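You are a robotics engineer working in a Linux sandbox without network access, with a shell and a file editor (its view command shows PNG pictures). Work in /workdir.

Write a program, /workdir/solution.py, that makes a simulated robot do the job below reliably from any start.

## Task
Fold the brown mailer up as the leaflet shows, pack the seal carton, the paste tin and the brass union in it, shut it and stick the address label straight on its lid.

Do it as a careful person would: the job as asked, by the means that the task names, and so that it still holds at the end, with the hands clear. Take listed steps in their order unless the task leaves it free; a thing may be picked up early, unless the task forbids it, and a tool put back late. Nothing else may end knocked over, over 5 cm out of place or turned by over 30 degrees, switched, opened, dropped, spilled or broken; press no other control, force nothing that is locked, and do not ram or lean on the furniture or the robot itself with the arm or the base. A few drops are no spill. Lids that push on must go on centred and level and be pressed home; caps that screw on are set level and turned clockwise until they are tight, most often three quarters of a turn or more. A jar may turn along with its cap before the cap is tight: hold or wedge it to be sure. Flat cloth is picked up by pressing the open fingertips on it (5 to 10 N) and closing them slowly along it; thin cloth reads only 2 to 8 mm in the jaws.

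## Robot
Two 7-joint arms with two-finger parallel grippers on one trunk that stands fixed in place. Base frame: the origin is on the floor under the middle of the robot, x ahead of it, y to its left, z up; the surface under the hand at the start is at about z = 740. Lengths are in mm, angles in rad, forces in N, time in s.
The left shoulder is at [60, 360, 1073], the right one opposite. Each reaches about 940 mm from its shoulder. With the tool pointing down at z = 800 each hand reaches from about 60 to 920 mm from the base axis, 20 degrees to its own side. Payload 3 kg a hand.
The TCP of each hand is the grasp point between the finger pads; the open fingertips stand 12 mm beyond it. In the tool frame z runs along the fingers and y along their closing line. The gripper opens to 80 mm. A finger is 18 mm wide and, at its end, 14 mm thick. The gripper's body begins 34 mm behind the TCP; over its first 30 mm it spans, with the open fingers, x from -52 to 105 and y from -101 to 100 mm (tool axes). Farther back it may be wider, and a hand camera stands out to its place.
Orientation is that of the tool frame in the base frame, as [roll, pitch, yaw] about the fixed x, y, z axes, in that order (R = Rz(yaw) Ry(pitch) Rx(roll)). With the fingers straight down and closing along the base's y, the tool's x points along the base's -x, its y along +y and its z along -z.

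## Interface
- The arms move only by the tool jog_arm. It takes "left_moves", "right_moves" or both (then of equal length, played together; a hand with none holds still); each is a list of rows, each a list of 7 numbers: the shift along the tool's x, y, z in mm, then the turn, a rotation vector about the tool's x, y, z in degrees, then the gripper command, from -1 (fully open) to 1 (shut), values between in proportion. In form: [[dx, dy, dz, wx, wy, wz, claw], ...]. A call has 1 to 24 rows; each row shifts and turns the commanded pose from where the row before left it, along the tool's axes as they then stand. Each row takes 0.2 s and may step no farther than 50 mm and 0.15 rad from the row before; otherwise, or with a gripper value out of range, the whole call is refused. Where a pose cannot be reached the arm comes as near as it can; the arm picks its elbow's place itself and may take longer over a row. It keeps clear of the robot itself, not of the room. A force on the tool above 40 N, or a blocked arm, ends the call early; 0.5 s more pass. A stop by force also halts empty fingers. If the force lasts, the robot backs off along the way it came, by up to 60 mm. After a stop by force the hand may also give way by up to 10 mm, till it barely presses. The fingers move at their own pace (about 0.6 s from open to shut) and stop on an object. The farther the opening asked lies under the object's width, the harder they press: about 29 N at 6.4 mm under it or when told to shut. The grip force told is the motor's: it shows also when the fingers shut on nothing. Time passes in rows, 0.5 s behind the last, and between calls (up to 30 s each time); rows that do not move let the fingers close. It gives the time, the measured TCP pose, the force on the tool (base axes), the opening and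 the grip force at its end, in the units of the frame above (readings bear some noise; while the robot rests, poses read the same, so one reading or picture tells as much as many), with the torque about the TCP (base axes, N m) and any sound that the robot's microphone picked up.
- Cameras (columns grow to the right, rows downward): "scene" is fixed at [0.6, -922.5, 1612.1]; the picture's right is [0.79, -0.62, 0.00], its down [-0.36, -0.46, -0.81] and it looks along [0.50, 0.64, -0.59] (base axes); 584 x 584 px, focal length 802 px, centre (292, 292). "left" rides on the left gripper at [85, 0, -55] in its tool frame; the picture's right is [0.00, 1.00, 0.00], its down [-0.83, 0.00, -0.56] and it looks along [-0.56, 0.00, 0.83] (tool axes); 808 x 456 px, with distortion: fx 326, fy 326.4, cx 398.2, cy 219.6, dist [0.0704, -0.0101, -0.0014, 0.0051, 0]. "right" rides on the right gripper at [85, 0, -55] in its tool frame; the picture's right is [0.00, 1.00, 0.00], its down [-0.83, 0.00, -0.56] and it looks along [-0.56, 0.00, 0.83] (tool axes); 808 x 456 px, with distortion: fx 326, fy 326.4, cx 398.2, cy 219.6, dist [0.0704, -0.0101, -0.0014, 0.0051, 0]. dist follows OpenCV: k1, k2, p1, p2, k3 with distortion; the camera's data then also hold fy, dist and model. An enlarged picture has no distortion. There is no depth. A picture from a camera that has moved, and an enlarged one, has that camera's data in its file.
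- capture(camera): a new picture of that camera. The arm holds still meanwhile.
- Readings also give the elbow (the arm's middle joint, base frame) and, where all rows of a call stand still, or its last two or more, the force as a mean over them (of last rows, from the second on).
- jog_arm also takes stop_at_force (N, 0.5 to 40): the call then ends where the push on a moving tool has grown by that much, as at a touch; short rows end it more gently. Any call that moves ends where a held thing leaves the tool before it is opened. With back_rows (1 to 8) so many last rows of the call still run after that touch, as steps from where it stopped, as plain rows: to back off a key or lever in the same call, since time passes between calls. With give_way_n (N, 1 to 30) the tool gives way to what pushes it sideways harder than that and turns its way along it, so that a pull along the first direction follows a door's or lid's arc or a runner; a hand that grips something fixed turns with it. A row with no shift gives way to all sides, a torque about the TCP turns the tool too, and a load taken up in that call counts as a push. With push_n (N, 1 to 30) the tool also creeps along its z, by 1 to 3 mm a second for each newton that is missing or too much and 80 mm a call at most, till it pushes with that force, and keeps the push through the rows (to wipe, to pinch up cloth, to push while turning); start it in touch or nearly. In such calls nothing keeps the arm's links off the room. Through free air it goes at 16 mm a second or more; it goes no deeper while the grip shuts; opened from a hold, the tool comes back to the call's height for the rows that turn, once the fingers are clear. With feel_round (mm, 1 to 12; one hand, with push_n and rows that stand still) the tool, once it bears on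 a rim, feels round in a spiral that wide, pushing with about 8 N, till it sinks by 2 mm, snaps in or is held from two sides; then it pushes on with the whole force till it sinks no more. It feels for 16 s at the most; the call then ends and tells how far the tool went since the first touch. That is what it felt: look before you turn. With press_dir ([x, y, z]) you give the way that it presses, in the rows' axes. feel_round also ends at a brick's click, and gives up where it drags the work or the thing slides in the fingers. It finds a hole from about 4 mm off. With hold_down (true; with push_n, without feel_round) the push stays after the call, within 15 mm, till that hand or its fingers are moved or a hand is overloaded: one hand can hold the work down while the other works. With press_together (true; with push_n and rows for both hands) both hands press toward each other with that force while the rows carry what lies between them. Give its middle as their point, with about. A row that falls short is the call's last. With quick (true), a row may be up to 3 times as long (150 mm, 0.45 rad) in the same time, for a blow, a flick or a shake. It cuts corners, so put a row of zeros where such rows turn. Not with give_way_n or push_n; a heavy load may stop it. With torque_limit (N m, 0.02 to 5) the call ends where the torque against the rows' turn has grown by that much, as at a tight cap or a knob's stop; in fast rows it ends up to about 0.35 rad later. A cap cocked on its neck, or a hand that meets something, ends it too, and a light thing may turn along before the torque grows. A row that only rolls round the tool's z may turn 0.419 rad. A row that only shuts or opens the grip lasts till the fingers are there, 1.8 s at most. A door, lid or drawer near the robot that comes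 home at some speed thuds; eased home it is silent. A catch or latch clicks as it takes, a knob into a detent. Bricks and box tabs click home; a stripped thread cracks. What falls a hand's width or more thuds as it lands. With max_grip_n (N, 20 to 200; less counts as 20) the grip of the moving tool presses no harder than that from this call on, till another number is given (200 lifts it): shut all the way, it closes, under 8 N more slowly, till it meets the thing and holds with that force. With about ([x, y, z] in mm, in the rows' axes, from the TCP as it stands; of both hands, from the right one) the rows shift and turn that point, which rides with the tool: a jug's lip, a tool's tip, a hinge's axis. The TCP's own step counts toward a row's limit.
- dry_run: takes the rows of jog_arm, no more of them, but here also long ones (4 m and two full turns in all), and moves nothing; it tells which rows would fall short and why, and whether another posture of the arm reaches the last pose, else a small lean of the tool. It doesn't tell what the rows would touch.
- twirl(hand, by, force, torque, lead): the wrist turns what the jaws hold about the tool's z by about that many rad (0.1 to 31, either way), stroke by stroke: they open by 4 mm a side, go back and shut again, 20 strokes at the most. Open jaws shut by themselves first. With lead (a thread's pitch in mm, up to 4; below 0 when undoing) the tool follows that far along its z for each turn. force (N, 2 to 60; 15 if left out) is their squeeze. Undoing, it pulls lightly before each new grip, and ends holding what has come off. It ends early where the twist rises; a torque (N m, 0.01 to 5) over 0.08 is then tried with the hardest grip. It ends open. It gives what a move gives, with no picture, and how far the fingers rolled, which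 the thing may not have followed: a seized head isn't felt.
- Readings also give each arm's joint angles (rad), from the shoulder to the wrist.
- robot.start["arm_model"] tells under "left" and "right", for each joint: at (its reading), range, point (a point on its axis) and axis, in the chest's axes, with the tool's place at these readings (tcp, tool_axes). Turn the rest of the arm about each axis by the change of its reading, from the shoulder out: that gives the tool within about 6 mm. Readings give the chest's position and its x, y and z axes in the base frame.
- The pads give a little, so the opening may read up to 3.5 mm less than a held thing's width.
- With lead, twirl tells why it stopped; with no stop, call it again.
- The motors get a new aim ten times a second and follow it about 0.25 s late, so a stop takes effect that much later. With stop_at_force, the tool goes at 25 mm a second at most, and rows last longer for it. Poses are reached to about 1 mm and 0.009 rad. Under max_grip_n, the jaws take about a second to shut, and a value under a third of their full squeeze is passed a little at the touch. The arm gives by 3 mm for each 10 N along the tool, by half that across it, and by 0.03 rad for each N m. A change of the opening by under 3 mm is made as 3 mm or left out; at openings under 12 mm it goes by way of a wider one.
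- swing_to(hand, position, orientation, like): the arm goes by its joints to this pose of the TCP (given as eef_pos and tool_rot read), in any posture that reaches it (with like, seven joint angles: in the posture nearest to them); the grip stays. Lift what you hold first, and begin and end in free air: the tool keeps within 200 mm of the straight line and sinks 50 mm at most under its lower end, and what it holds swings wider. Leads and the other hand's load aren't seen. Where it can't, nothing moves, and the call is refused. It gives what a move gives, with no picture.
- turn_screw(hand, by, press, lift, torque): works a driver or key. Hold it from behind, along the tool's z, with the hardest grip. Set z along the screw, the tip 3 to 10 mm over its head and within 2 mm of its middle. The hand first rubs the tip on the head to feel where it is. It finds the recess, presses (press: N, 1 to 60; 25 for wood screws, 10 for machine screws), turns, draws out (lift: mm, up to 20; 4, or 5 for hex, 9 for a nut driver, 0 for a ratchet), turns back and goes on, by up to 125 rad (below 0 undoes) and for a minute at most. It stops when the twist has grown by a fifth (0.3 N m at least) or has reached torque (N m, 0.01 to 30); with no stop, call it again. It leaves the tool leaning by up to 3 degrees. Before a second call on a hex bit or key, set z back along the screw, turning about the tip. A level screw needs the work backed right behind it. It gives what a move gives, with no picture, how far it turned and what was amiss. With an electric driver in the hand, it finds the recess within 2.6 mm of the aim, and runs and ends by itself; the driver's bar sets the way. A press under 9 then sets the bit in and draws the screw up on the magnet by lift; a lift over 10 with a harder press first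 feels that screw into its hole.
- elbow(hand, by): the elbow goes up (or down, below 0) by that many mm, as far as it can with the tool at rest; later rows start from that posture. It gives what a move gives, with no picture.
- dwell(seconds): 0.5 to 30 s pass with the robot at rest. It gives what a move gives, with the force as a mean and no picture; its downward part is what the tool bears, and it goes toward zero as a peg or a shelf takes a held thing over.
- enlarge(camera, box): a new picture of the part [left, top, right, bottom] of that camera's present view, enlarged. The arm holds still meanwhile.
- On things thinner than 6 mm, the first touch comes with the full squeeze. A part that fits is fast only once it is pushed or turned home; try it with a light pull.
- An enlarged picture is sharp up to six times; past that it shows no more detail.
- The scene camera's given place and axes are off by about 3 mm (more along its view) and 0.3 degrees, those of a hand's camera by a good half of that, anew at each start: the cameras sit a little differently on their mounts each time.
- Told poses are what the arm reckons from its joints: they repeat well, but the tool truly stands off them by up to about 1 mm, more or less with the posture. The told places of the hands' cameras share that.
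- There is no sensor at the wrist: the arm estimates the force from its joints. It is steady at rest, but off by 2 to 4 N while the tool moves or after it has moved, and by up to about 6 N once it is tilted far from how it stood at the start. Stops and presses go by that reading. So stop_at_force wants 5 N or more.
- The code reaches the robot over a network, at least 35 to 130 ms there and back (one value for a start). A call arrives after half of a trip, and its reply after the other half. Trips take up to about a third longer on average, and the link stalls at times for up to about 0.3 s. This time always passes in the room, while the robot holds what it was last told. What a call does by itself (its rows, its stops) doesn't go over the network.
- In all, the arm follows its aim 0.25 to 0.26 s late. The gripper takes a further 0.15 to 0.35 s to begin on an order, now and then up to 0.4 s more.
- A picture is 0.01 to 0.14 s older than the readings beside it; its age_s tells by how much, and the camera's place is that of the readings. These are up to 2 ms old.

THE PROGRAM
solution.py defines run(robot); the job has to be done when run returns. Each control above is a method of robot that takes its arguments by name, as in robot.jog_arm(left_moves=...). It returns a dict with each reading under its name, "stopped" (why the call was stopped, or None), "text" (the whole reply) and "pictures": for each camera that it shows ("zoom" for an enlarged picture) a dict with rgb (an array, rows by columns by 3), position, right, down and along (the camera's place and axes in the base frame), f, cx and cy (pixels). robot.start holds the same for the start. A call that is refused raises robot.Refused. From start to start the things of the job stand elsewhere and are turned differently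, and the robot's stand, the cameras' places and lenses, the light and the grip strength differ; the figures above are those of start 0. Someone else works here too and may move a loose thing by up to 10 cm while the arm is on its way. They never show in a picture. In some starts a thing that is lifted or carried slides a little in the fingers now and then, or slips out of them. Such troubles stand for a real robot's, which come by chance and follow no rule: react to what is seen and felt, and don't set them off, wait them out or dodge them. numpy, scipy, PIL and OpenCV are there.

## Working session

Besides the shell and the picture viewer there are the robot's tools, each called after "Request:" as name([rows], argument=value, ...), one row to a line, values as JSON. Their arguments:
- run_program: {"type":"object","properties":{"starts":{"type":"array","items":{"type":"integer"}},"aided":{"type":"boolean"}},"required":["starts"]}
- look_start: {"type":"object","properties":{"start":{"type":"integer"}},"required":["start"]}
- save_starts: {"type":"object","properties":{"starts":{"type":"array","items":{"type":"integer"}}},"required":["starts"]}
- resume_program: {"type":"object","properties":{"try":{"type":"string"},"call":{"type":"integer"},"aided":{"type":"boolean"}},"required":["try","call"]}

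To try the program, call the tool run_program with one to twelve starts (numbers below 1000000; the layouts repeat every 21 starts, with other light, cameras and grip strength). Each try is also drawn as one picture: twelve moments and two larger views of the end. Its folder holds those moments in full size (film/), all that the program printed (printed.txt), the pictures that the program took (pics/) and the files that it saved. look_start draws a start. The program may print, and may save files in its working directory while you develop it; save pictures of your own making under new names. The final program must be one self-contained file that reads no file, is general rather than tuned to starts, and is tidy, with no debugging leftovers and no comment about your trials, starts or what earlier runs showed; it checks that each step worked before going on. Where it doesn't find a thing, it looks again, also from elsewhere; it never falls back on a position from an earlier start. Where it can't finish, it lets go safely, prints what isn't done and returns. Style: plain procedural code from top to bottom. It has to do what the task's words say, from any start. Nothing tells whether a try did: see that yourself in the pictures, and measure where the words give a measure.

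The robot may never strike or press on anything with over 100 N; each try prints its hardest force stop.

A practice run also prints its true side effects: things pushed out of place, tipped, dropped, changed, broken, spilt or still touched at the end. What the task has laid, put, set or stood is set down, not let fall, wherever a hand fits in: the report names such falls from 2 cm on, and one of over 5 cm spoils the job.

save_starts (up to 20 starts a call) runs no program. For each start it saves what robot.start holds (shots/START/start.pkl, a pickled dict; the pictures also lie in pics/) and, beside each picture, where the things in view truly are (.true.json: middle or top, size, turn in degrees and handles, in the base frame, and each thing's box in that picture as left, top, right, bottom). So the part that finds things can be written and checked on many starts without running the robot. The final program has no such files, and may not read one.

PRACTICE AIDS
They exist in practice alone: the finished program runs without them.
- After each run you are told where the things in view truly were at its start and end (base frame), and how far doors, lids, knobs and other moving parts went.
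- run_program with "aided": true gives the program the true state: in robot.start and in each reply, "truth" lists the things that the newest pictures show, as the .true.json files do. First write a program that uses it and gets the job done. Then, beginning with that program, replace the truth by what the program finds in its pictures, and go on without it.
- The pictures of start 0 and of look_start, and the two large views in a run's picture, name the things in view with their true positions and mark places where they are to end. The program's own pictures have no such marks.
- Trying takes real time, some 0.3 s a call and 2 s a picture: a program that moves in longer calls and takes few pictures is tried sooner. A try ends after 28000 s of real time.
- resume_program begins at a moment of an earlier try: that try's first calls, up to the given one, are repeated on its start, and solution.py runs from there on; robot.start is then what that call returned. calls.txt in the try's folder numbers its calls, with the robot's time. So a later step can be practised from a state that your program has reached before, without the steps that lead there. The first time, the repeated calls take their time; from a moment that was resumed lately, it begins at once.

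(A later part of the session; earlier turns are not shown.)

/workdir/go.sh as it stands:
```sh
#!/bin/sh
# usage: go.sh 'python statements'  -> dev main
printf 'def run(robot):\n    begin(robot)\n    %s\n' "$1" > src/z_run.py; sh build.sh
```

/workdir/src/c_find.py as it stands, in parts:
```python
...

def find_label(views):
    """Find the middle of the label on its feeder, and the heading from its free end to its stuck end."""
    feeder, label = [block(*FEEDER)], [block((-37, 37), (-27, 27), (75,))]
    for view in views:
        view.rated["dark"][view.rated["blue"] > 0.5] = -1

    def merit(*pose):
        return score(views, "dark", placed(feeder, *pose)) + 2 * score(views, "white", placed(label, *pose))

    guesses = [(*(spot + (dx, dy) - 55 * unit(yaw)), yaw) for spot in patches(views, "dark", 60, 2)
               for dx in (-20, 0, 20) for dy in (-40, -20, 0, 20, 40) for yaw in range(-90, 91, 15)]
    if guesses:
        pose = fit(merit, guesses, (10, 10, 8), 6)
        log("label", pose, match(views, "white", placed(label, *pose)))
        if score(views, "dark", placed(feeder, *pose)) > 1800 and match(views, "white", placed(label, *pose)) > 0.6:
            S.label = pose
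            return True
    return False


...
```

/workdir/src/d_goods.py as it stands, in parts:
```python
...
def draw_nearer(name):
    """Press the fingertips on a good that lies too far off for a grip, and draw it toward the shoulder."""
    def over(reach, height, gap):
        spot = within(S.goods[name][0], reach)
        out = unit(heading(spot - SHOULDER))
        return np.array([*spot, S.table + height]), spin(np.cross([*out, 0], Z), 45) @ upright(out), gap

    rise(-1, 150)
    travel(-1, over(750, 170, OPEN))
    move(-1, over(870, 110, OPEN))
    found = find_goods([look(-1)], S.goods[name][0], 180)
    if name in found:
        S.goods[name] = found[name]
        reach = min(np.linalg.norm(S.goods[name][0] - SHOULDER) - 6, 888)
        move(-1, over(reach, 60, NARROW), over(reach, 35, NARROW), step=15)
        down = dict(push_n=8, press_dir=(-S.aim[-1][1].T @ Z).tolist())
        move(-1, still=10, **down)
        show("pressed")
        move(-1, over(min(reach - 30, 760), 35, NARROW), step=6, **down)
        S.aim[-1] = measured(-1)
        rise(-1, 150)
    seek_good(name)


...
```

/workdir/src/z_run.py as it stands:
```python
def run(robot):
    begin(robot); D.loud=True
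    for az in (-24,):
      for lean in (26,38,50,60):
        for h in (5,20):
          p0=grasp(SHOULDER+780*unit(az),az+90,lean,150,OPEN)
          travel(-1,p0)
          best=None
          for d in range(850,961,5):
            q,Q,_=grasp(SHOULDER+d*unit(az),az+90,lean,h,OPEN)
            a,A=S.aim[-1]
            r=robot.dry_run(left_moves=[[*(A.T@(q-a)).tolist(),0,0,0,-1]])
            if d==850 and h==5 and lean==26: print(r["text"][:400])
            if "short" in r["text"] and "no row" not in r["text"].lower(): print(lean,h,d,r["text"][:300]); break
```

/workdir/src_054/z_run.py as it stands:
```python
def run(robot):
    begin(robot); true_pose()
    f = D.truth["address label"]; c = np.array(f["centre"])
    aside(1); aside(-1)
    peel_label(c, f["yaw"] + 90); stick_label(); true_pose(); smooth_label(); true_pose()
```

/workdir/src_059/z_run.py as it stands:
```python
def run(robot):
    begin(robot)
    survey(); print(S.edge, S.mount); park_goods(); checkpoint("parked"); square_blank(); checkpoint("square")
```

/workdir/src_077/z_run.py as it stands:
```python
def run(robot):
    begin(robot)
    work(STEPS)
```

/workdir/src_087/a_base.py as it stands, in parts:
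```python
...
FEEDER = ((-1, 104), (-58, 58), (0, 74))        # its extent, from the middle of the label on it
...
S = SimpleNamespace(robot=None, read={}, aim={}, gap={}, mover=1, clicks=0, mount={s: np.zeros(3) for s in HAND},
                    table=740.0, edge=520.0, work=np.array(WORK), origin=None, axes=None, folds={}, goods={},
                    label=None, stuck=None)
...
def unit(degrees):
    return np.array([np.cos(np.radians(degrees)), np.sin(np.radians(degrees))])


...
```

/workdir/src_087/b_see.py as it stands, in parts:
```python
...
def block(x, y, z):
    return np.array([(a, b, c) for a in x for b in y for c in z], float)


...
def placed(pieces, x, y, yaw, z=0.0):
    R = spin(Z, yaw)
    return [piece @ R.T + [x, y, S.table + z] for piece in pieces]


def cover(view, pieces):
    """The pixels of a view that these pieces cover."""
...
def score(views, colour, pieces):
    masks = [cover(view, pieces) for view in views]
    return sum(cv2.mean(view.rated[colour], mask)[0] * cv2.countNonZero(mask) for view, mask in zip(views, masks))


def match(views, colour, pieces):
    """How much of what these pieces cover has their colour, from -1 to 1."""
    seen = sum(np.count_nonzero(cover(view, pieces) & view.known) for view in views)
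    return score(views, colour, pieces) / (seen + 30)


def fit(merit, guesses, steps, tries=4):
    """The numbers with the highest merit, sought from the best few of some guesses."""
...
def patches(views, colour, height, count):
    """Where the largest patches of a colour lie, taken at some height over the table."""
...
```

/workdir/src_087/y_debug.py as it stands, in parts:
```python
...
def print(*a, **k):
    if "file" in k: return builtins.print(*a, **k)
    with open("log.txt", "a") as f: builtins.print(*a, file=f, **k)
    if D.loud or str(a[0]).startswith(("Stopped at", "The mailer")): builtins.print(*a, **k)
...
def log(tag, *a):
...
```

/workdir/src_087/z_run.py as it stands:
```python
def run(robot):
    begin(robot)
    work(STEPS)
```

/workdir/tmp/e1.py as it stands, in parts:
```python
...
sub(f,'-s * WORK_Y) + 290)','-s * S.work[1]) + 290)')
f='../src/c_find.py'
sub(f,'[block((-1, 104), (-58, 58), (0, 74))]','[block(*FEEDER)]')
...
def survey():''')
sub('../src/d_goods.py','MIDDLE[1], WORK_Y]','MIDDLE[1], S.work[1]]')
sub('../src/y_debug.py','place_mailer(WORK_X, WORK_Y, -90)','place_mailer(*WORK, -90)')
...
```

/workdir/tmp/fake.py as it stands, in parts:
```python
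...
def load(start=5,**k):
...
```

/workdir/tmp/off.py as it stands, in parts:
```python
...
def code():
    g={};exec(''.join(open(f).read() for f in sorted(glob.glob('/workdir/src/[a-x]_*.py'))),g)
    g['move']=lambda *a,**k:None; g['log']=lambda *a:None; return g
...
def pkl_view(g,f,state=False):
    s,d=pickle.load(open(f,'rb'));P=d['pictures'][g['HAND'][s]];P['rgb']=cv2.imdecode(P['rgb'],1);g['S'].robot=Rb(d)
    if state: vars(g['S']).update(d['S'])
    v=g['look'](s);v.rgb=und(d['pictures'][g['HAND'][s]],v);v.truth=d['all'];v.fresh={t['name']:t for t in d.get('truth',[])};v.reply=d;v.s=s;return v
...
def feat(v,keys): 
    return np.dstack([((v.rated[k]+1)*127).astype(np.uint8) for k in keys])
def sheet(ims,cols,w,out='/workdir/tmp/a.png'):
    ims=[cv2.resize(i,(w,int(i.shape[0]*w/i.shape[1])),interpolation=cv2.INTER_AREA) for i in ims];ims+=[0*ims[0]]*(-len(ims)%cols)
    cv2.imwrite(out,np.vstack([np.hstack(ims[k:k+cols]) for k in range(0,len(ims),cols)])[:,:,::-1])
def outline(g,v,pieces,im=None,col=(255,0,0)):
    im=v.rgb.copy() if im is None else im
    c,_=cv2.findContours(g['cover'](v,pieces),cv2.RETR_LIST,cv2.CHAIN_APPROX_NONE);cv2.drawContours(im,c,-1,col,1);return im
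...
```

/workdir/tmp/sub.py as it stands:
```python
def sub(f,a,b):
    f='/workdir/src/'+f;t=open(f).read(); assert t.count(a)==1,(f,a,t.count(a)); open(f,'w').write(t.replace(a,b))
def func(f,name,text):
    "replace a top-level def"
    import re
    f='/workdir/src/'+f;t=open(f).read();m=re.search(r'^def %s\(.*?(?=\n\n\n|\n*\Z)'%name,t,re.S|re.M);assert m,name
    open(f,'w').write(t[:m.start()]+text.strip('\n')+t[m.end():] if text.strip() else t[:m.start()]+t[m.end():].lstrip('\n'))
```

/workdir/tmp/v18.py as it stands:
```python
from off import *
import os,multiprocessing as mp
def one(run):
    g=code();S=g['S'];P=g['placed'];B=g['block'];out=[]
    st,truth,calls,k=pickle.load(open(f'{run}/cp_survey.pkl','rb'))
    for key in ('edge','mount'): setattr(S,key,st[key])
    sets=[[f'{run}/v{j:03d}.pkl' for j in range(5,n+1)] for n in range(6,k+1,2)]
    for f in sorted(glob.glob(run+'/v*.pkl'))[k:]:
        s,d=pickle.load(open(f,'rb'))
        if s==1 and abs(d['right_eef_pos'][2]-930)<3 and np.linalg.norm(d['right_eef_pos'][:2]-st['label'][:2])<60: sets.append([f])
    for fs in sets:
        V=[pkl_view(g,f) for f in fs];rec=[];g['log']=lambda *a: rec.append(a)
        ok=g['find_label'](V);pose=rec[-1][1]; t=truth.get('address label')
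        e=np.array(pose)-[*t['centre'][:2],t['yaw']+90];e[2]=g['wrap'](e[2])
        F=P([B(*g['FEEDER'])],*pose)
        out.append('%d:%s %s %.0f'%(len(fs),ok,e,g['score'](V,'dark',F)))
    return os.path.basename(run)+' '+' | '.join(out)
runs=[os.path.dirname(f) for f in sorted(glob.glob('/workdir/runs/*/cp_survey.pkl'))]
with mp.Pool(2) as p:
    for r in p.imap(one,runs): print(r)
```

```bash
cd /workdir; cat > tmp/e2.py <<'E'
from sub import *
func('c_find.py','find_label','''def find_label(views):
    """Find the middle of the label on its feeder, and the heading from its free end to its stuck end."""
    feeder, label = [block(*FEEDER)], [block((-37, 37), (-27, 27), (75,))]

    def merit(*pose):
        return score(views, "dark", placed(feeder, *pose)) + 2 * score(views, "white", placed(label, *pose))

    for view in views:
        view.rated["dark"][view.rated["blue"] > 0.5] = -1
    for spot in patches(views[::-1], "dark", 60, 2):
        guesses = [(*(spot + (dx, dy) - 55 * unit(yaw)), yaw)
                   for dx in (-20, 0, 20) for dy in (-40, -20, 0, 20, 40) for yaw in range(-90, 91, 15)]
        pose = fit(merit, guesses, (10, 10, 8), 6)
        log("label", pose, match(views, "white", placed(label, *pose)))
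        if score(views, "dark", placed(feeder, *pose)) > 1500 and match(views, "white", placed(label, *pose)) > 0.6:
            S.label = pose
            return True
    return False
''')
sub('c_find.py','patches(views[::-1], "dark", 60, 2)','patches(views, "dark", 60, 2)')
E
cd tmp; python3 e2.py; time python3 v18.py
```

```text
078_start0 2:False [-350.9  796.1  152.7] -2059 | 4:True [-0.  -0.6 -0.7] 8045
078_start12 2:False [-238.1  868.2   50.7] -10221
078_start13 2:True [ 0.8 -0.2 -0.3] 5949
078_start17 2:True [-1.   1.2  0.3] 2504
078_start7 2:True [ 1.9 -1.1  0.6] 9160
080_start0 2:False [-349.4  795.7  151.8] -2293 | 4:True [ 0.6 -0.7 -0.9] 7951
080_start12 2:False [-238.7  868.5   51.6] -10173 | 1:True [ 0.1 -0.6 -0.1] 7160
080_start13 2:True [ 1.1 -0.2 -0.2] 5898
080_start17 2:True [-0.6  1.3 -0. ] 2477 | 1:True [0.6 1.2 0.3] 2876
080_start7 2:True [ 0.9 -0.7  0.5] 9249 | 1:True [ 0.9 -0.5  0.1] 7542
083_start1 2:True [-0.7  0.3  0.4] 3290 | 1:True [0.4 0.3 0.4] 7101
083_start13 2:True [ 1.  -0.2 -0.1] 5922 | 1:True [ 0.5 -0.1 -0.3] 7066
083_start2 2:True [-0.8 -2.   0.9] 4359 | 1:True [0.4 0.  0.6] 7182
083_start3 2:True [-1.7  0.2 -0.2] 8068
083_start4 2:False [  70.   512.8 -126. ] -2939 | 4:True [-2.9 -1.4  0.5] 12158 | 1:True [-0.7 -0.5  0.5] 8419
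083_start6 2:True [-0.9  0.4  0.7] 10217 | 1:True [0.4 0.7 0.2] 6440
087_start10 2:True [-0.2 -1.7 -0.7] 2222 | 1:True [-0.7 -0.5 -0.8] 6705
087_start11 2:True [-0.5  1.  -0.1] 7009 | 1:True [-0.4  0.1  0.5] 6480
087_start3 2:True [-1.7  0.3 -0.4] 8064 | 1:True [0.3 0.6 0.5] 6489
087_start5 2:True [-2.1  0.3 -0. ] 5772 | 1:True [-0.6  1.  -0.1] 7133
087_start8 2:True [-1.5 -1.   1.8] 5470 | 1:True [-0.  -0.4  0.6] 7106
087_start9 2:True [0.5 0.2 0.4] 7695 | 4:True [ 0.2 -0.7  0.3] 16234 | 1:True [-0.7 -0.3  0.6] 7871
089_start1020 2:False [-105.5  694.1   63.5] -17995
real	0m14.480s
user	0m27.973s
sys	0m0.389s
```

```bash
cd /workdir; cat > tmp/e2.py <<'E'
from sub import *
sub('c_find.py','''        if score(views, "dark", placed(feeder, *pose)) > 1500 and match(views, "white", placed(label, *pose)) > 0.6:
''','''        dark = sum(np.count_nonzero(cover(view, placed(feeder, *pose)) & (view.rated["dark"] > 0)) for view in views)
        log("dark", dark)
        if (dark > 2000 and match(views, "dark", placed(bare, *pose)) > -0.3
                and match(views, "white", placed(label, *pose)) > 0.6):
''')
sub('c_find.py','''[block((-37, 37), (-27, 27), (75,))]
''','''[block((-37, 37), (-27, 27), (75,))]
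    bare = [block((42, 100), (-54, 54), (74,))]
''')
E
cd tmp; python3 e2.py; sed -i 's/pose=rec\[-1\]\[1\]/pose=rec[-2][1]/; s/g\[.score.\](V,.dark.,F)/rec[-1][1]/' v18.py; python3 v18.py; cd ..; sed -i '/log("dark", dark)/d' src/c_find.py; ./go.sh 'D.loud=True; D.quiet={"pressed"}; work(STEPS[:2])'
```

```text
078_start0 2:False [-350.9  796.1  152.7] 166 | 4:True [-0.  -0.6 -0.7] 11416
078_start12 2:False [-238.1  868.2   50.7] 470
078_start13 2:True [ 0.8 -0.2 -0.3] 9778
078_start17 2:True [-1.   1.2  0.3] 4526
078_start7 2:True [ 1.9 -1.1  0.6] 11261
080_start0 2:False [-349.4  795.7  151.8] 170 | 4:True [ 0.6 -0.7 -0.9] 11293
080_start12 2:False [-238.7  868.5   51.6] 480 | 1:True [ 0.1 -0.6 -0.1] 16465
080_start13 2:True [ 1.1 -0.2 -0.2] 9737
080_start17 2:True [-0.6  1.3 -0. ] 4488 | 1:True [0.6 1.2 0.3] 12487
080_start7 2:True [ 0.9 -0.7  0.5] 11381 | 1:True [ 0.9 -0.5  0.1] 17370
083_start1 2:True [-0.7  0.3  0.4] 5341 | 1:True [0.4 0.3 0.4] 16800
083_start13 2:True [ 1.  -0.2 -0.1] 9740 | 1:True [ 0.5 -0.1 -0.3] 17026
083_start2 2:True [-0.8 -2.   0.9] 6383 | 1:True [0.4 0.  0.6] 17187
083_start3 2:True [-1.7  0.2 -0.2] 8872
083_start4 2:False [  70.   512.8 -126. ] 24 | 4:True [-2.9 -1.4  0.5] 14677 | 1:True [-0.7 -0.5  0.5] 17683
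083_start6 2:True [-0.9  0.4  0.7] 12628 | 1:True [0.4 0.7 0.2] 16236
087_start10 2:True [-0.2 -1.7 -0.7] 5136 | 1:True [-0.7 -0.5 -0.8] 16499
087_start11 2:True [-0.5  1.  -0.1] 10171 | 1:True [-0.4  0.1  0.5] 16365
087_start3 2:True [-1.7  0.3 -0.4] 8871 | 1:True [0.3 0.6 0.5] 16487
087_start5 2:True [-2.1  0.3 -0. ] 8694 | 1:True [-0.6  1.  -0.1] 15997
087_start8 2:True [-1.5 -1.   1.8] 8445 | 1:True [-0.  -0.4  0.6] 16612
087_start9 2:True [0.5 0.2 0.4] 8533 | 4:True [ 0.2 -0.7  0.3] 19992 | 1:True [-0.7 -0.3  0.6] 17457
089_start1020 2:False [-105.5  694.1   63.5] 149
```

Request:
run_program(starts=[1026,1020], aided=true)

```text
start 1026: the program ran to its end; ended at 133 s after 101 calls; force stops 0; side effects: none; picture: runs/091_start1026/film.png
truly, at the start (base frame, mm): brown mailer middle [580.0, -98.0, 741.0], turned -85.0 degrees; seal carton middle [827.0, 259.0, 748.0], turned 171.0 degrees; brown mailer inside top [584.0, -97.0, 743.0], turned -85.0 degrees; paste tin middle [876.0, 86.0, 748.0], turned -126.0 degrees; brass union middle [797.0, 135.0, 748.0], turned -3.0 degrees; address label middle [776.0, -385.0, 815.0], turned -104.0 degrees; brown mailer right front ear middle [510.0, -218.0, 741.0], turned to -0.0 degrees (shut 90.0, open 0.0); brown mailer right inner wall middle [597.0, -283.0, 741.0], turned to 0.0 degrees (shut 90.0, open 0.0); brown mailer right wall top middle [594.0, -252.0, 741.0], turned to 0.0 degrees (shut 90.0, open 0.0); brown mailer left inner wall middle [562.0, 88.0, 741.0], turned to 0.0 degrees (shut 90.0, open 0.0); brown mailer right outer wall middle [591.0, -220.0, 741.0], turned to -0.0 degrees (shut 90.0, open 0.0); brown mailer left wall top middle [565.0, 57.0, 741.0],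 turned to 0.0 degrees (shut 90.0, open 0.0); brown mailer front wall middle [498.0, -105.0, 741.0], turned to 0.0 degrees (shut 90.0, open 0.0); brown mailer right back ear middle [671.0, -203.0, 741.0], turned to 0.0 degrees (shut 90.0, open 0.0); brown mailer left outer wall middle [568.0, 24.0, 741.0], turned to -0.0 degrees (shut 90.0, open 0.0); brown mailer left front ear middle [489.0, 8.0, 741.0], turned to -0.0 degrees (shut 90.0, open 0.0)
truly, at the end (base frame, mm): brown mailer middle [580.0, -98.0, 741.0], turned -85.0 degrees; paste tin middle [830.0, 366.0, 749.0], turned -122.0 degrees; brass union middle [725.0, 366.0, 748.0], turned -3.0 degrees; address label middle [776.0, -385.0, 815.0], turned -104.0 degrees; brown mailer right inner wall middle [597.0, -283.0, 741.0], turned to 0.0 degrees (shut 90.0, open 0.0); brown mailer right wall top middle [594.0, -252.0, 741.0], turned to 0.0 degrees (shut 90.0, open 0.0); brown mailer right outer wall middle [591.0, -220.0, 741.0], turned to -0.0 degrees (shut 90.0, open 0.0); brown mailer right front ear middle [510.0, -218.0, 741.0], turned to -0.0 degrees (shut 90.0, open 0.0); brown mailer right back ear middle [671.0, -203.0, 741.0], turned to 0.0 degrees (shut 90.0, open 0.0); label feeder middle [820.0, -396.0, 777.0], turned -104.0 degrees; brown mailer right lid wing middle [753.0, -185.0, 741.0], turned to 0.0 degrees (shut 90.0, open 0.0); brown mailer front wall middle [498.0, -105.0, 741.0], turned to 0.0 degrees (shut 90.0, open 0.0); brown mailer back wall middle [662.0, -90.0, 741.0], turned to -0.0 degrees (shut 90.0, open 0.0); brown mailer left lid wing middle [734.0, 21.0, 741.0], turned to 0.0 degrees (shut 90.0, open 0.0); brown mailer lid middle [743.0, -82.0, 741.0], turned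 to -0.0 degrees (shut 90.0, open 0.0); brown mailer left inner wall middle [562.0, 88.0, 741.0], turned to 0.0 degrees (shut 90.0, open 0.0)
truly, parts that move: brown mailer right front ear turns from 90 (shut) to 0 (open) degrees: -0 at the start, -0 to -0 on the way, -0 at the end; brown mailer right inner wall turns from 90 (shut) to 0 (open) degrees: 0 at the start, 0 to 0 on the way, 0 at the end; brown mailer right wall top turns from 90 (shut) to 0 (open) degrees: 0 at the start, 0 to 0 on the way, 0 at the end; brown mailer left inner wall turns from 90 (shut) to 0 (open) degrees: 0 at the start, 0 to 0 on the way, 0 at the end; brown mailer right outer wall turns from 90 (shut) to 0 (open) degrees: -0 at the start, -0 to -0 on the way, -0 at the end; brown mailer left wall top turns from 90 (shut) to 0 (open) degrees: 0 at the start, 0 to 0 on the way, 0 at the end; brown mailer front wall turns from 90 (shut) to 0 (open) degrees: 0 at the start, 0 to 0 on the way, 0 at the end; brown mailer right back ear turns from 90 (shut) to 0 (open) degrees: 0 at the start, 0 to 0 on the way, 0 at the end
  brass union t=13 [877.  99. 162.] err [ 80.3 -36.  -14.7] 0.71
  blank t=20 [581. -97. 276.] err [0.7 1.2 0.7] 0.97
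  label t=20 [ 707. -278.  -51.] err [-69.3 107.4 -36.9] 0.84
== survey: call 29 t=25 v8
  grip t=36 brass union 20 18.4
  grip t=52 seal carton 40 38.9
pressed        t=74  | d [ 1. -1.  1.] -85.0 0 L [0. 0. 8.] R [ 0. -2.  1.] o 5 80
pressed        t=102  | d [ 1. -1.  1.] -85.0 0 L [1. 0. 8.] R [ 1. -0.  0.] o 6 80
  grip t=124 paste tin 49 47.9
== park_goods: call 101 t=133 v15
The mailer is folded, packed, shut and labelled.

start 1020: the program ran to its end; ended at 103 s after 79 calls; force stops 0; side effects: none; picture: runs/091_start1020/film.png
truly, at the start (base frame, mm): brown mailer middle [631.0, -132.0, 741.0], turned 96.0 degrees; seal carton middle [495.0, 158.0, 748.0], turned 77.0 degrees; brown mailer inside top [627.0, -133.0, 743.0], turned 96.0 degrees; paste tin middle [661.0, 274.0, 748.0], turned -25.0 degrees; brass union middle [754.0, 260.0, 748.0], turned -170.0 degrees; address label middle [735.0, -439.0, 815.0], turned -68.0 degrees; brown mailer left back ear middle [562.0, -253.0, 741.0], turned to 0.0 degrees (shut 90.0, open 0.0); brown mailer left outer wall middle [644.0, -254.0, 741.0], turned to -0.0 degrees (shut 90.0, open 0.0); brown mailer left wall top middle [647.0, -286.0, 741.0], turned to 0.0 degrees (shut 90.0, open 0.0); brown mailer left inner wall middle [650.0, -318.0, 741.0], turned to 0.0 degrees (shut 90.0, open 0.0); brown mailer left lid wing middle [479.0, -252.0, 741.0], turned to 0.0 degrees (shut 90.0, open 0.0); brown mailer back wall middle [549.0, -141.0, 741.0], turned to -0.0 degrees (shut 90.0, open 0.0); brown mailer left front ear middle [724.0, -237.0, 741.0], turned to -0.0 degrees (shut 90.0, open 0.0); brown mailer right inner wall middle [612.0, 53.0, 741.0], turned to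 0.0 degrees (shut 90.0, open 0.0); brown mailer lid middle [469.0, -149.0, 741.0], turned to -0.0 degrees (shut 90.0, open 0.0); brown mailer right wall top middle [615.0, 22.0, 741.0], turned to 0.0 degrees (shut 90.0, open 0.0)
truly, at the end (base frame, mm): brown mailer middle [631.0, -132.0, 741.0], turned 96.0 degrees; seal carton middle [728.0, 367.0, 748.0], turned 76.0 degrees; paste tin middle [724.0, 484.0, 749.0], turned -35.0 degrees; brass union middle [829.0, 364.0, 748.0], turned -170.0 degrees; address label middle [735.0, -439.0, 815.0], turned -68.0 degrees; brown mailer left inner wall middle [650.0, -318.0, 741.0], turned to 0.0 degrees (shut 90.0, open 0.0); label feeder middle [777.0, -422.0, 777.0], turned -68.0 degrees; brown mailer left wall top middle [647.0, -286.0, 741.0], turned to 0.0 degrees (shut 90.0, open 0.0); brown mailer left outer wall middle [644.0, -254.0, 741.0], turned to -0.0 degrees (shut 90.0, open 0.0); brown mailer left back ear middle [562.0, -253.0, 741.0], turned to 0.0 degrees (shut 90.0, open 0.0); brown mailer left front ear middle [724.0, -237.0, 741.0], turned to -0.0 degrees (shut 90.0, open 0.0); brown mailer back wall middle [549.0, -141.0, 741.0], turned to -0.0 degrees (shut 90.0, open 0.0); brown mailer front wall middle [713.0, -124.0, 741.0], turned to 0.0 degrees (shut 90.0, open 0.0); brown mailer lid middle [469.0, -149.0, 741.0], turned to -0.0 degrees (shut 90.0, open 0.0); brown mailer tuck flap middle [392.0, -157.0, 741.0], turned to -0.0 degrees (shut 90.0, open 0.0); brown mailer right inner wall middle [612.0, 53.0, 741.0], turned to 0.0 degrees (shut 90.0, open 0.0)
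truly, parts that move: brown mailer left back ear turns from 90 (shut) to 0 (open) degrees: 0 at the start, 0 to 0 on the way, 0 at the end; brown mailer left outer wall turns from 90 (shut) to 0 (open) degrees: -0 at the start, -0 to -0 on the way, -0 at the end; brown mailer left wall top turns from 90 (shut) to 0 (open) degrees: 0 at the start, 0 to 0 on the way, 0 at the end; brown mailer left inner wall turns from 90 (shut) to 0 (open) degrees: 0 at the start, 0 to 0 on the way, 0 at the end; brown mailer left lid wing turns from 90 (shut) to 0 (open) degrees: 0 at the start, 0 to 0 on the way, 0 at the end; brown mailer back wall turns from 90 (shut) to 0 (open) degrees: -0 at the start, -0 to -0 on the way, -0 at the end; brown mailer left front ear turns from 90 (shut) to 0 (open) degrees: -0 at the start, -0 to -0 on the way, -0 at the end; brown mailer right inner wall turns from 90 (shut) to 0 (open) degrees: 0 at the start, 0 to 0 on the way, 0 at the end
  blank t=14 [ 631. -133.   96.] err [ 0.2 -1.5 -0.3] 0.97
  label t=14 [ 732. -441.   23.] err [-2.7 -2.   0.6] 0.83
  label t=14 [536. 580. 181.] err [-199.4 1018.6  158.7] 0.00
  label t=14 [448. 430. 158.] err [-286.7  868.6  136.4] 0.89
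  label t=14 [629. 256.  86.] err [-106.4  694.6   64. ] 0.90
  blank t=24 [ 631. -133.   96.] err [-0.3 -1.2 -0.3] 0.97
  label t=24 [ 733. -440.   22.] err [-2.1 -1.   0.2] 0.96
== survey: call 29 t=29 v8
  grip t=41 seal carton 60 58.1
  grip t=60 paste tin 49 48.0
  !! left t=62 stopped in row 5 (left hand): the held thing left the tool; the commanded pose is now the  err [-24.8 -84.    1. ] [] [-0.1  0.7  0.   1.8 -0.   0.6 -0.2]
  !! left t=64 stopped in row 5 (left hand): the force on the tool changed by as much as was asked; the c err [-0.1  0.1 13.6] [] [-0.1  0.7  0.   1.8 -0.   0.6 -0.2]
  grip t=79 paste tin 49 48.0
  grip t=95 brass union 20 18.3
== park_goods: call 79 t=103 v13
The mailer is folded, packed, shut and labelled.
```

```bash
cd /workdir; cat > tmp/v16.py <<'E'
from off import *
g=code();S=g['S']
run=sys.argv[1]
st=pickle.load(open(f'/workdir/runs/{run}/cp_survey.pkl','rb'))[0]
vars(S).update(st)
print(S.edge,S.label,S.mount)
V=[pkl_view(g,f'/workdir/runs/{run}/v00{k}.pkl') for k in (5,6,7,8)]
ims=[]
P=g['placed'];B=g['block']
t=V[-1].truth['address label'];T=[*t['centre'][:2],t['yaw']+90]
for v in V[::2]:
    im=outline(g,v,P([B(*g['FEEDER'])],*S.label))
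    im=outline(g,v,P([B(*g['FEEDER'])],*T),im,(0,255,0))
    ims+=[im,feat(v,['dark','white','blue'])]
for k in (11,12,13,14):
    v=pkl_view(g,f'/workdir/runs/{run}/v0{k}.pkl');ims.append(v.rgb);print(k,v.truth['paste tin']['centre'])
sheet(ims,2,640)
for v in V:
  print(g['patches']([v],'dark',60,2))
for pose in (S.label,T):
  print(g['score'](V,'dark',P([B(*g['FEEDER'])],*pose)),g['score'](V,'white',P([B((-37, 37), (-27, 27), (75,))],*pose)),g['match'](V,'dark',P([B((42,100),(-54,54),(74,))],*pose)),g['match'](V,'dark',P([B(*g['FEEDER'])],*pose)))
E
cd tmp; python3 v16.py 091_start1026
```

```text
428.0 [ 706.7 -277.6  -50.9] {1: array([-0.8, -1.2,  1.7]), -1: array([ 1.7, -0.9, -2.7])}
11 [876.0, 86.0, 748.0]
12 [855.0, 90.0, 749.0]
13 [855.0, 90.0, 749.0]
14 [788.0, 112.0, 749.0]
[array([751.5, 203.9]), array([ 732.1, -302. ])]
[array([ 787.7, -270.4]), array([758.1, 262. ])]
[array([ 811. , -388.3]), array([787.5, 183.5])]
[array([788.4, 269.2]), array([624.8, 488.8])]
-15641.205757021902 5003.9707064032555 -0.05097631669065763 -0.7108023520573462
5853.527599096298 2633.0606453418727 0.9863536699876422 0.4526740081274687
```

View /workdir/tmp/a.png

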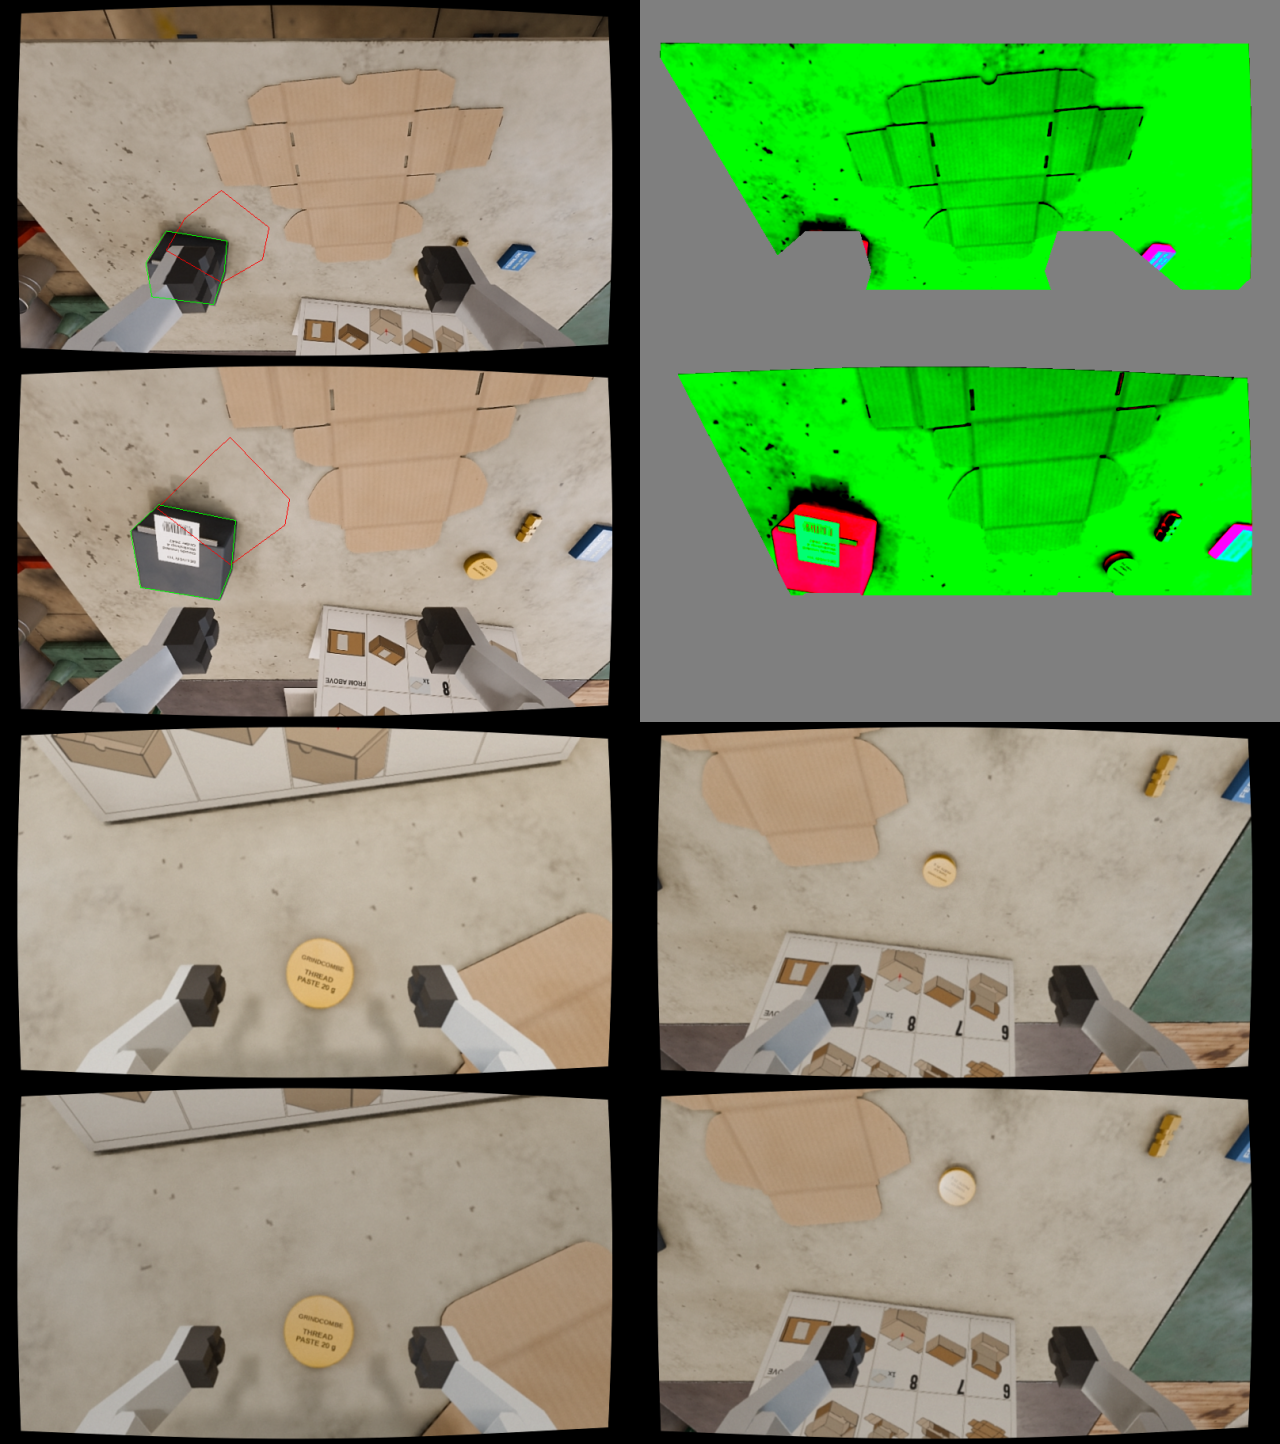

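```bash
cd /workdir; cat > tmp/e2.py <<'E'
from sub import *
func('c_find.py','find_label','''def find_label(views):
    """Find the middle of the label on its feeder, and the heading from its free end to its stuck end."""
    feeder, label = [block(*FEEDER)], [block((-37, 37), (-27, 27), (75,))]

    def merit(*pose):
        return score(views, "dark", placed(feeder, *pose)) + 2 * score(views, "white", placed(label, *pose))

    def guesses(spot):
        return [(*(spot + (dx, dy) - 55 * unit(yaw)), yaw)
                for dx in (-20, 0, 20) for dy in (-40, -20, 0, 20, 40) for yaw in range(-90, 91, 15)]

    def well_seen(pose):
        dark = sum(np.count_nonzero(cover(view, placed(feeder, *pose)) & (view.rated["dark"] > 0)) for view in views)
        return (dark > 6000 and match(views, "dark", placed(feeder, *pose)) > -0.2
                and match(views, "white", placed(label, *pose)) > 0.6)

    for view in views:
        view.rated["dark"][view.rated["blue"] > 0.5] = -1
    poses = [fit(merit, guesses(spot), (10, 10, 8), 5) for spot in patches(views, "dark", 60, 2)]
    poses = [pose for pose in poses if well_seen(pose)]
    if poses:
        S.label = max(poses, key=lambda pose: merit(*pose))
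        log("label", S.label, match(views, "dark", placed(feeder, *S.label)))
    return bool(poses)
''')
sub('d_goods.py','dict(push_n=8,','dict(push_n=13,')
E
cd tmp; python3 e2.py; cat > v18.py <<'E'
from off import *
import os,multiprocessing as mp,time
def one(run):
    g=code();S=g['S'];P=g['placed'];B=g['block'];out=[]
    st,truth,calls,k=pickle.load(open(f'{run}/cp_survey.pkl','rb'))
    for key in ('edge','mount'): setattr(S,key,st[key])
    sets=[[f'{run}/v{j:03d}.pkl' for j in range(5,n+1)] for n in range(6,k+1,2)]
    for f in sorted(glob.glob(run+'/v*.pkl'))[k:]:
        s,d=pickle.load(open(f,'rb'))
        if s==1 and abs(d['right_eef_pos'][2]-930)<3 and np.linalg.norm(d['right_eef_pos'][:2]-st['label'][:2])<60: sets.append([f])
    for fs in sets:
        V=[pkl_view(g,f) for f in fs];rec=[];g['log']=lambda *a: rec.append(a);t0=time.time()
        ok=g['find_label'](V); t=truth.get('address label')
        if not ok: out.append('%d:no'%len(fs)); continue
        e=np.array(S.label)-[*t['centre'][:2],t['yaw']+90];e[2]=g['wrap'](e[2])
        out.append('%d: %s %.2f %.1fs'%(len(fs),e,rec[-1][2],time.time()-t0))
    return os.path.basename(run)+' '+' | '.join(out)
runs=[os.path.dirname(f) for f in sorted(glob.glob('/workdir/runs/%s*/cp_survey.pkl'%(sys.argv[1:]+[''])[0]))]
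with mp.Pool(2) as p:
    for r in p.imap(one,runs): print(r)
E
python3 v18.py
```

```text
078_start0 2:no | 4: [-0.  -0.6 -0.7] 0.54 4.8s
078_start12 2:no
078_start13 2: [ 0.8 -0.2 -0.3] 0.44 1.4s
078_start17 2:no
078_start7 2: [ 1.8 -1.2  0.6] 0.68 1.3s
080_start0 2:no | 4: [ 0.6 -0.7 -0.9] 0.54 5.1s
080_start12 2:no | 1: [ 0.1 -0.6 -0.1] 0.28 0.4s
080_start13 2: [ 1.1 -0.2 -0.2] 0.43 1.6s
080_start17 2:no | 1: [0.6 1.2 0.3] 0.13 0.2s
080_start7 2: [ 0.9 -0.7  0.5] 0.68 1.4s | 1: [ 0.9 -0.5  0.1] 0.28 0.4s
083_start1 2:no | 1: [0.4 0.3 0.4] 0.27 0.4s
083_start13 2: [ 1.  -0.3 -0.2] 0.44 1.5s | 1: [ 0.5 -0.1 -0.3] 0.26 0.2s
083_start2 2: [-0.7 -2.1  1. ] 0.52 1.1s | 1: [0.4 0.  0.6] 0.27 0.5s
083_start3 2: [-1.7  0.2 -0.2] 0.83 1.1s
083_start4 2:no | 4: [-2.9 -1.4  0.5] 0.71 6.0s | 1: [-0.7 -0.5  0.5] 0.31 0.4s
083_start6 2: [-0.7  0.3  0.6] 0.68 1.5s | 1: [0.3 0.7 0.1] 0.25 0.2s
087_start10 2:no | 1: [-0.7 -0.5 -0.8] 0.26 0.4s
087_start11 2: [-0.5  1.  -0.1] 0.53 1.2s | 1: [-0.4  0.1  0.5] 0.25 0.4s
087_start3 2: [-1.7  0.3 -0.4] 0.83 1.1s | 1: [0.3 0.6 0.5] 0.25 0.4s
087_start5 2: [-3.   1.2  0.6] 0.50 1.4s | 1: [-0.6  1.  -0.1] 0.29 0.4s
087_start8 2: [-1.5 -1.   1.8] 0.48 1.5s | 1: [-0.  -0.4  0.6] 0.27 0.4s
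087_start9 2: [0.5 0.2 0.4] 0.82 1.1s | 4: [ 0.2 -0.4  0. ] 0.69 5.0s | 1: [-0.7 -0.3  0.6] 0.29 0.4s
089_start1020 2:no
091_start1020 2:no | 4: [-2.1 -1.1 -0.3] 0.45 6.0s
091_start1026 2:no | 4: [ 1.9  0.9 -0.2] 0.46 5.0s
```

```bash
cd /workdir; ./go.sh 'D.loud=True; D.quiet={"pressed"}; work(STEPS[:2])'
```

```text
(no output)
```

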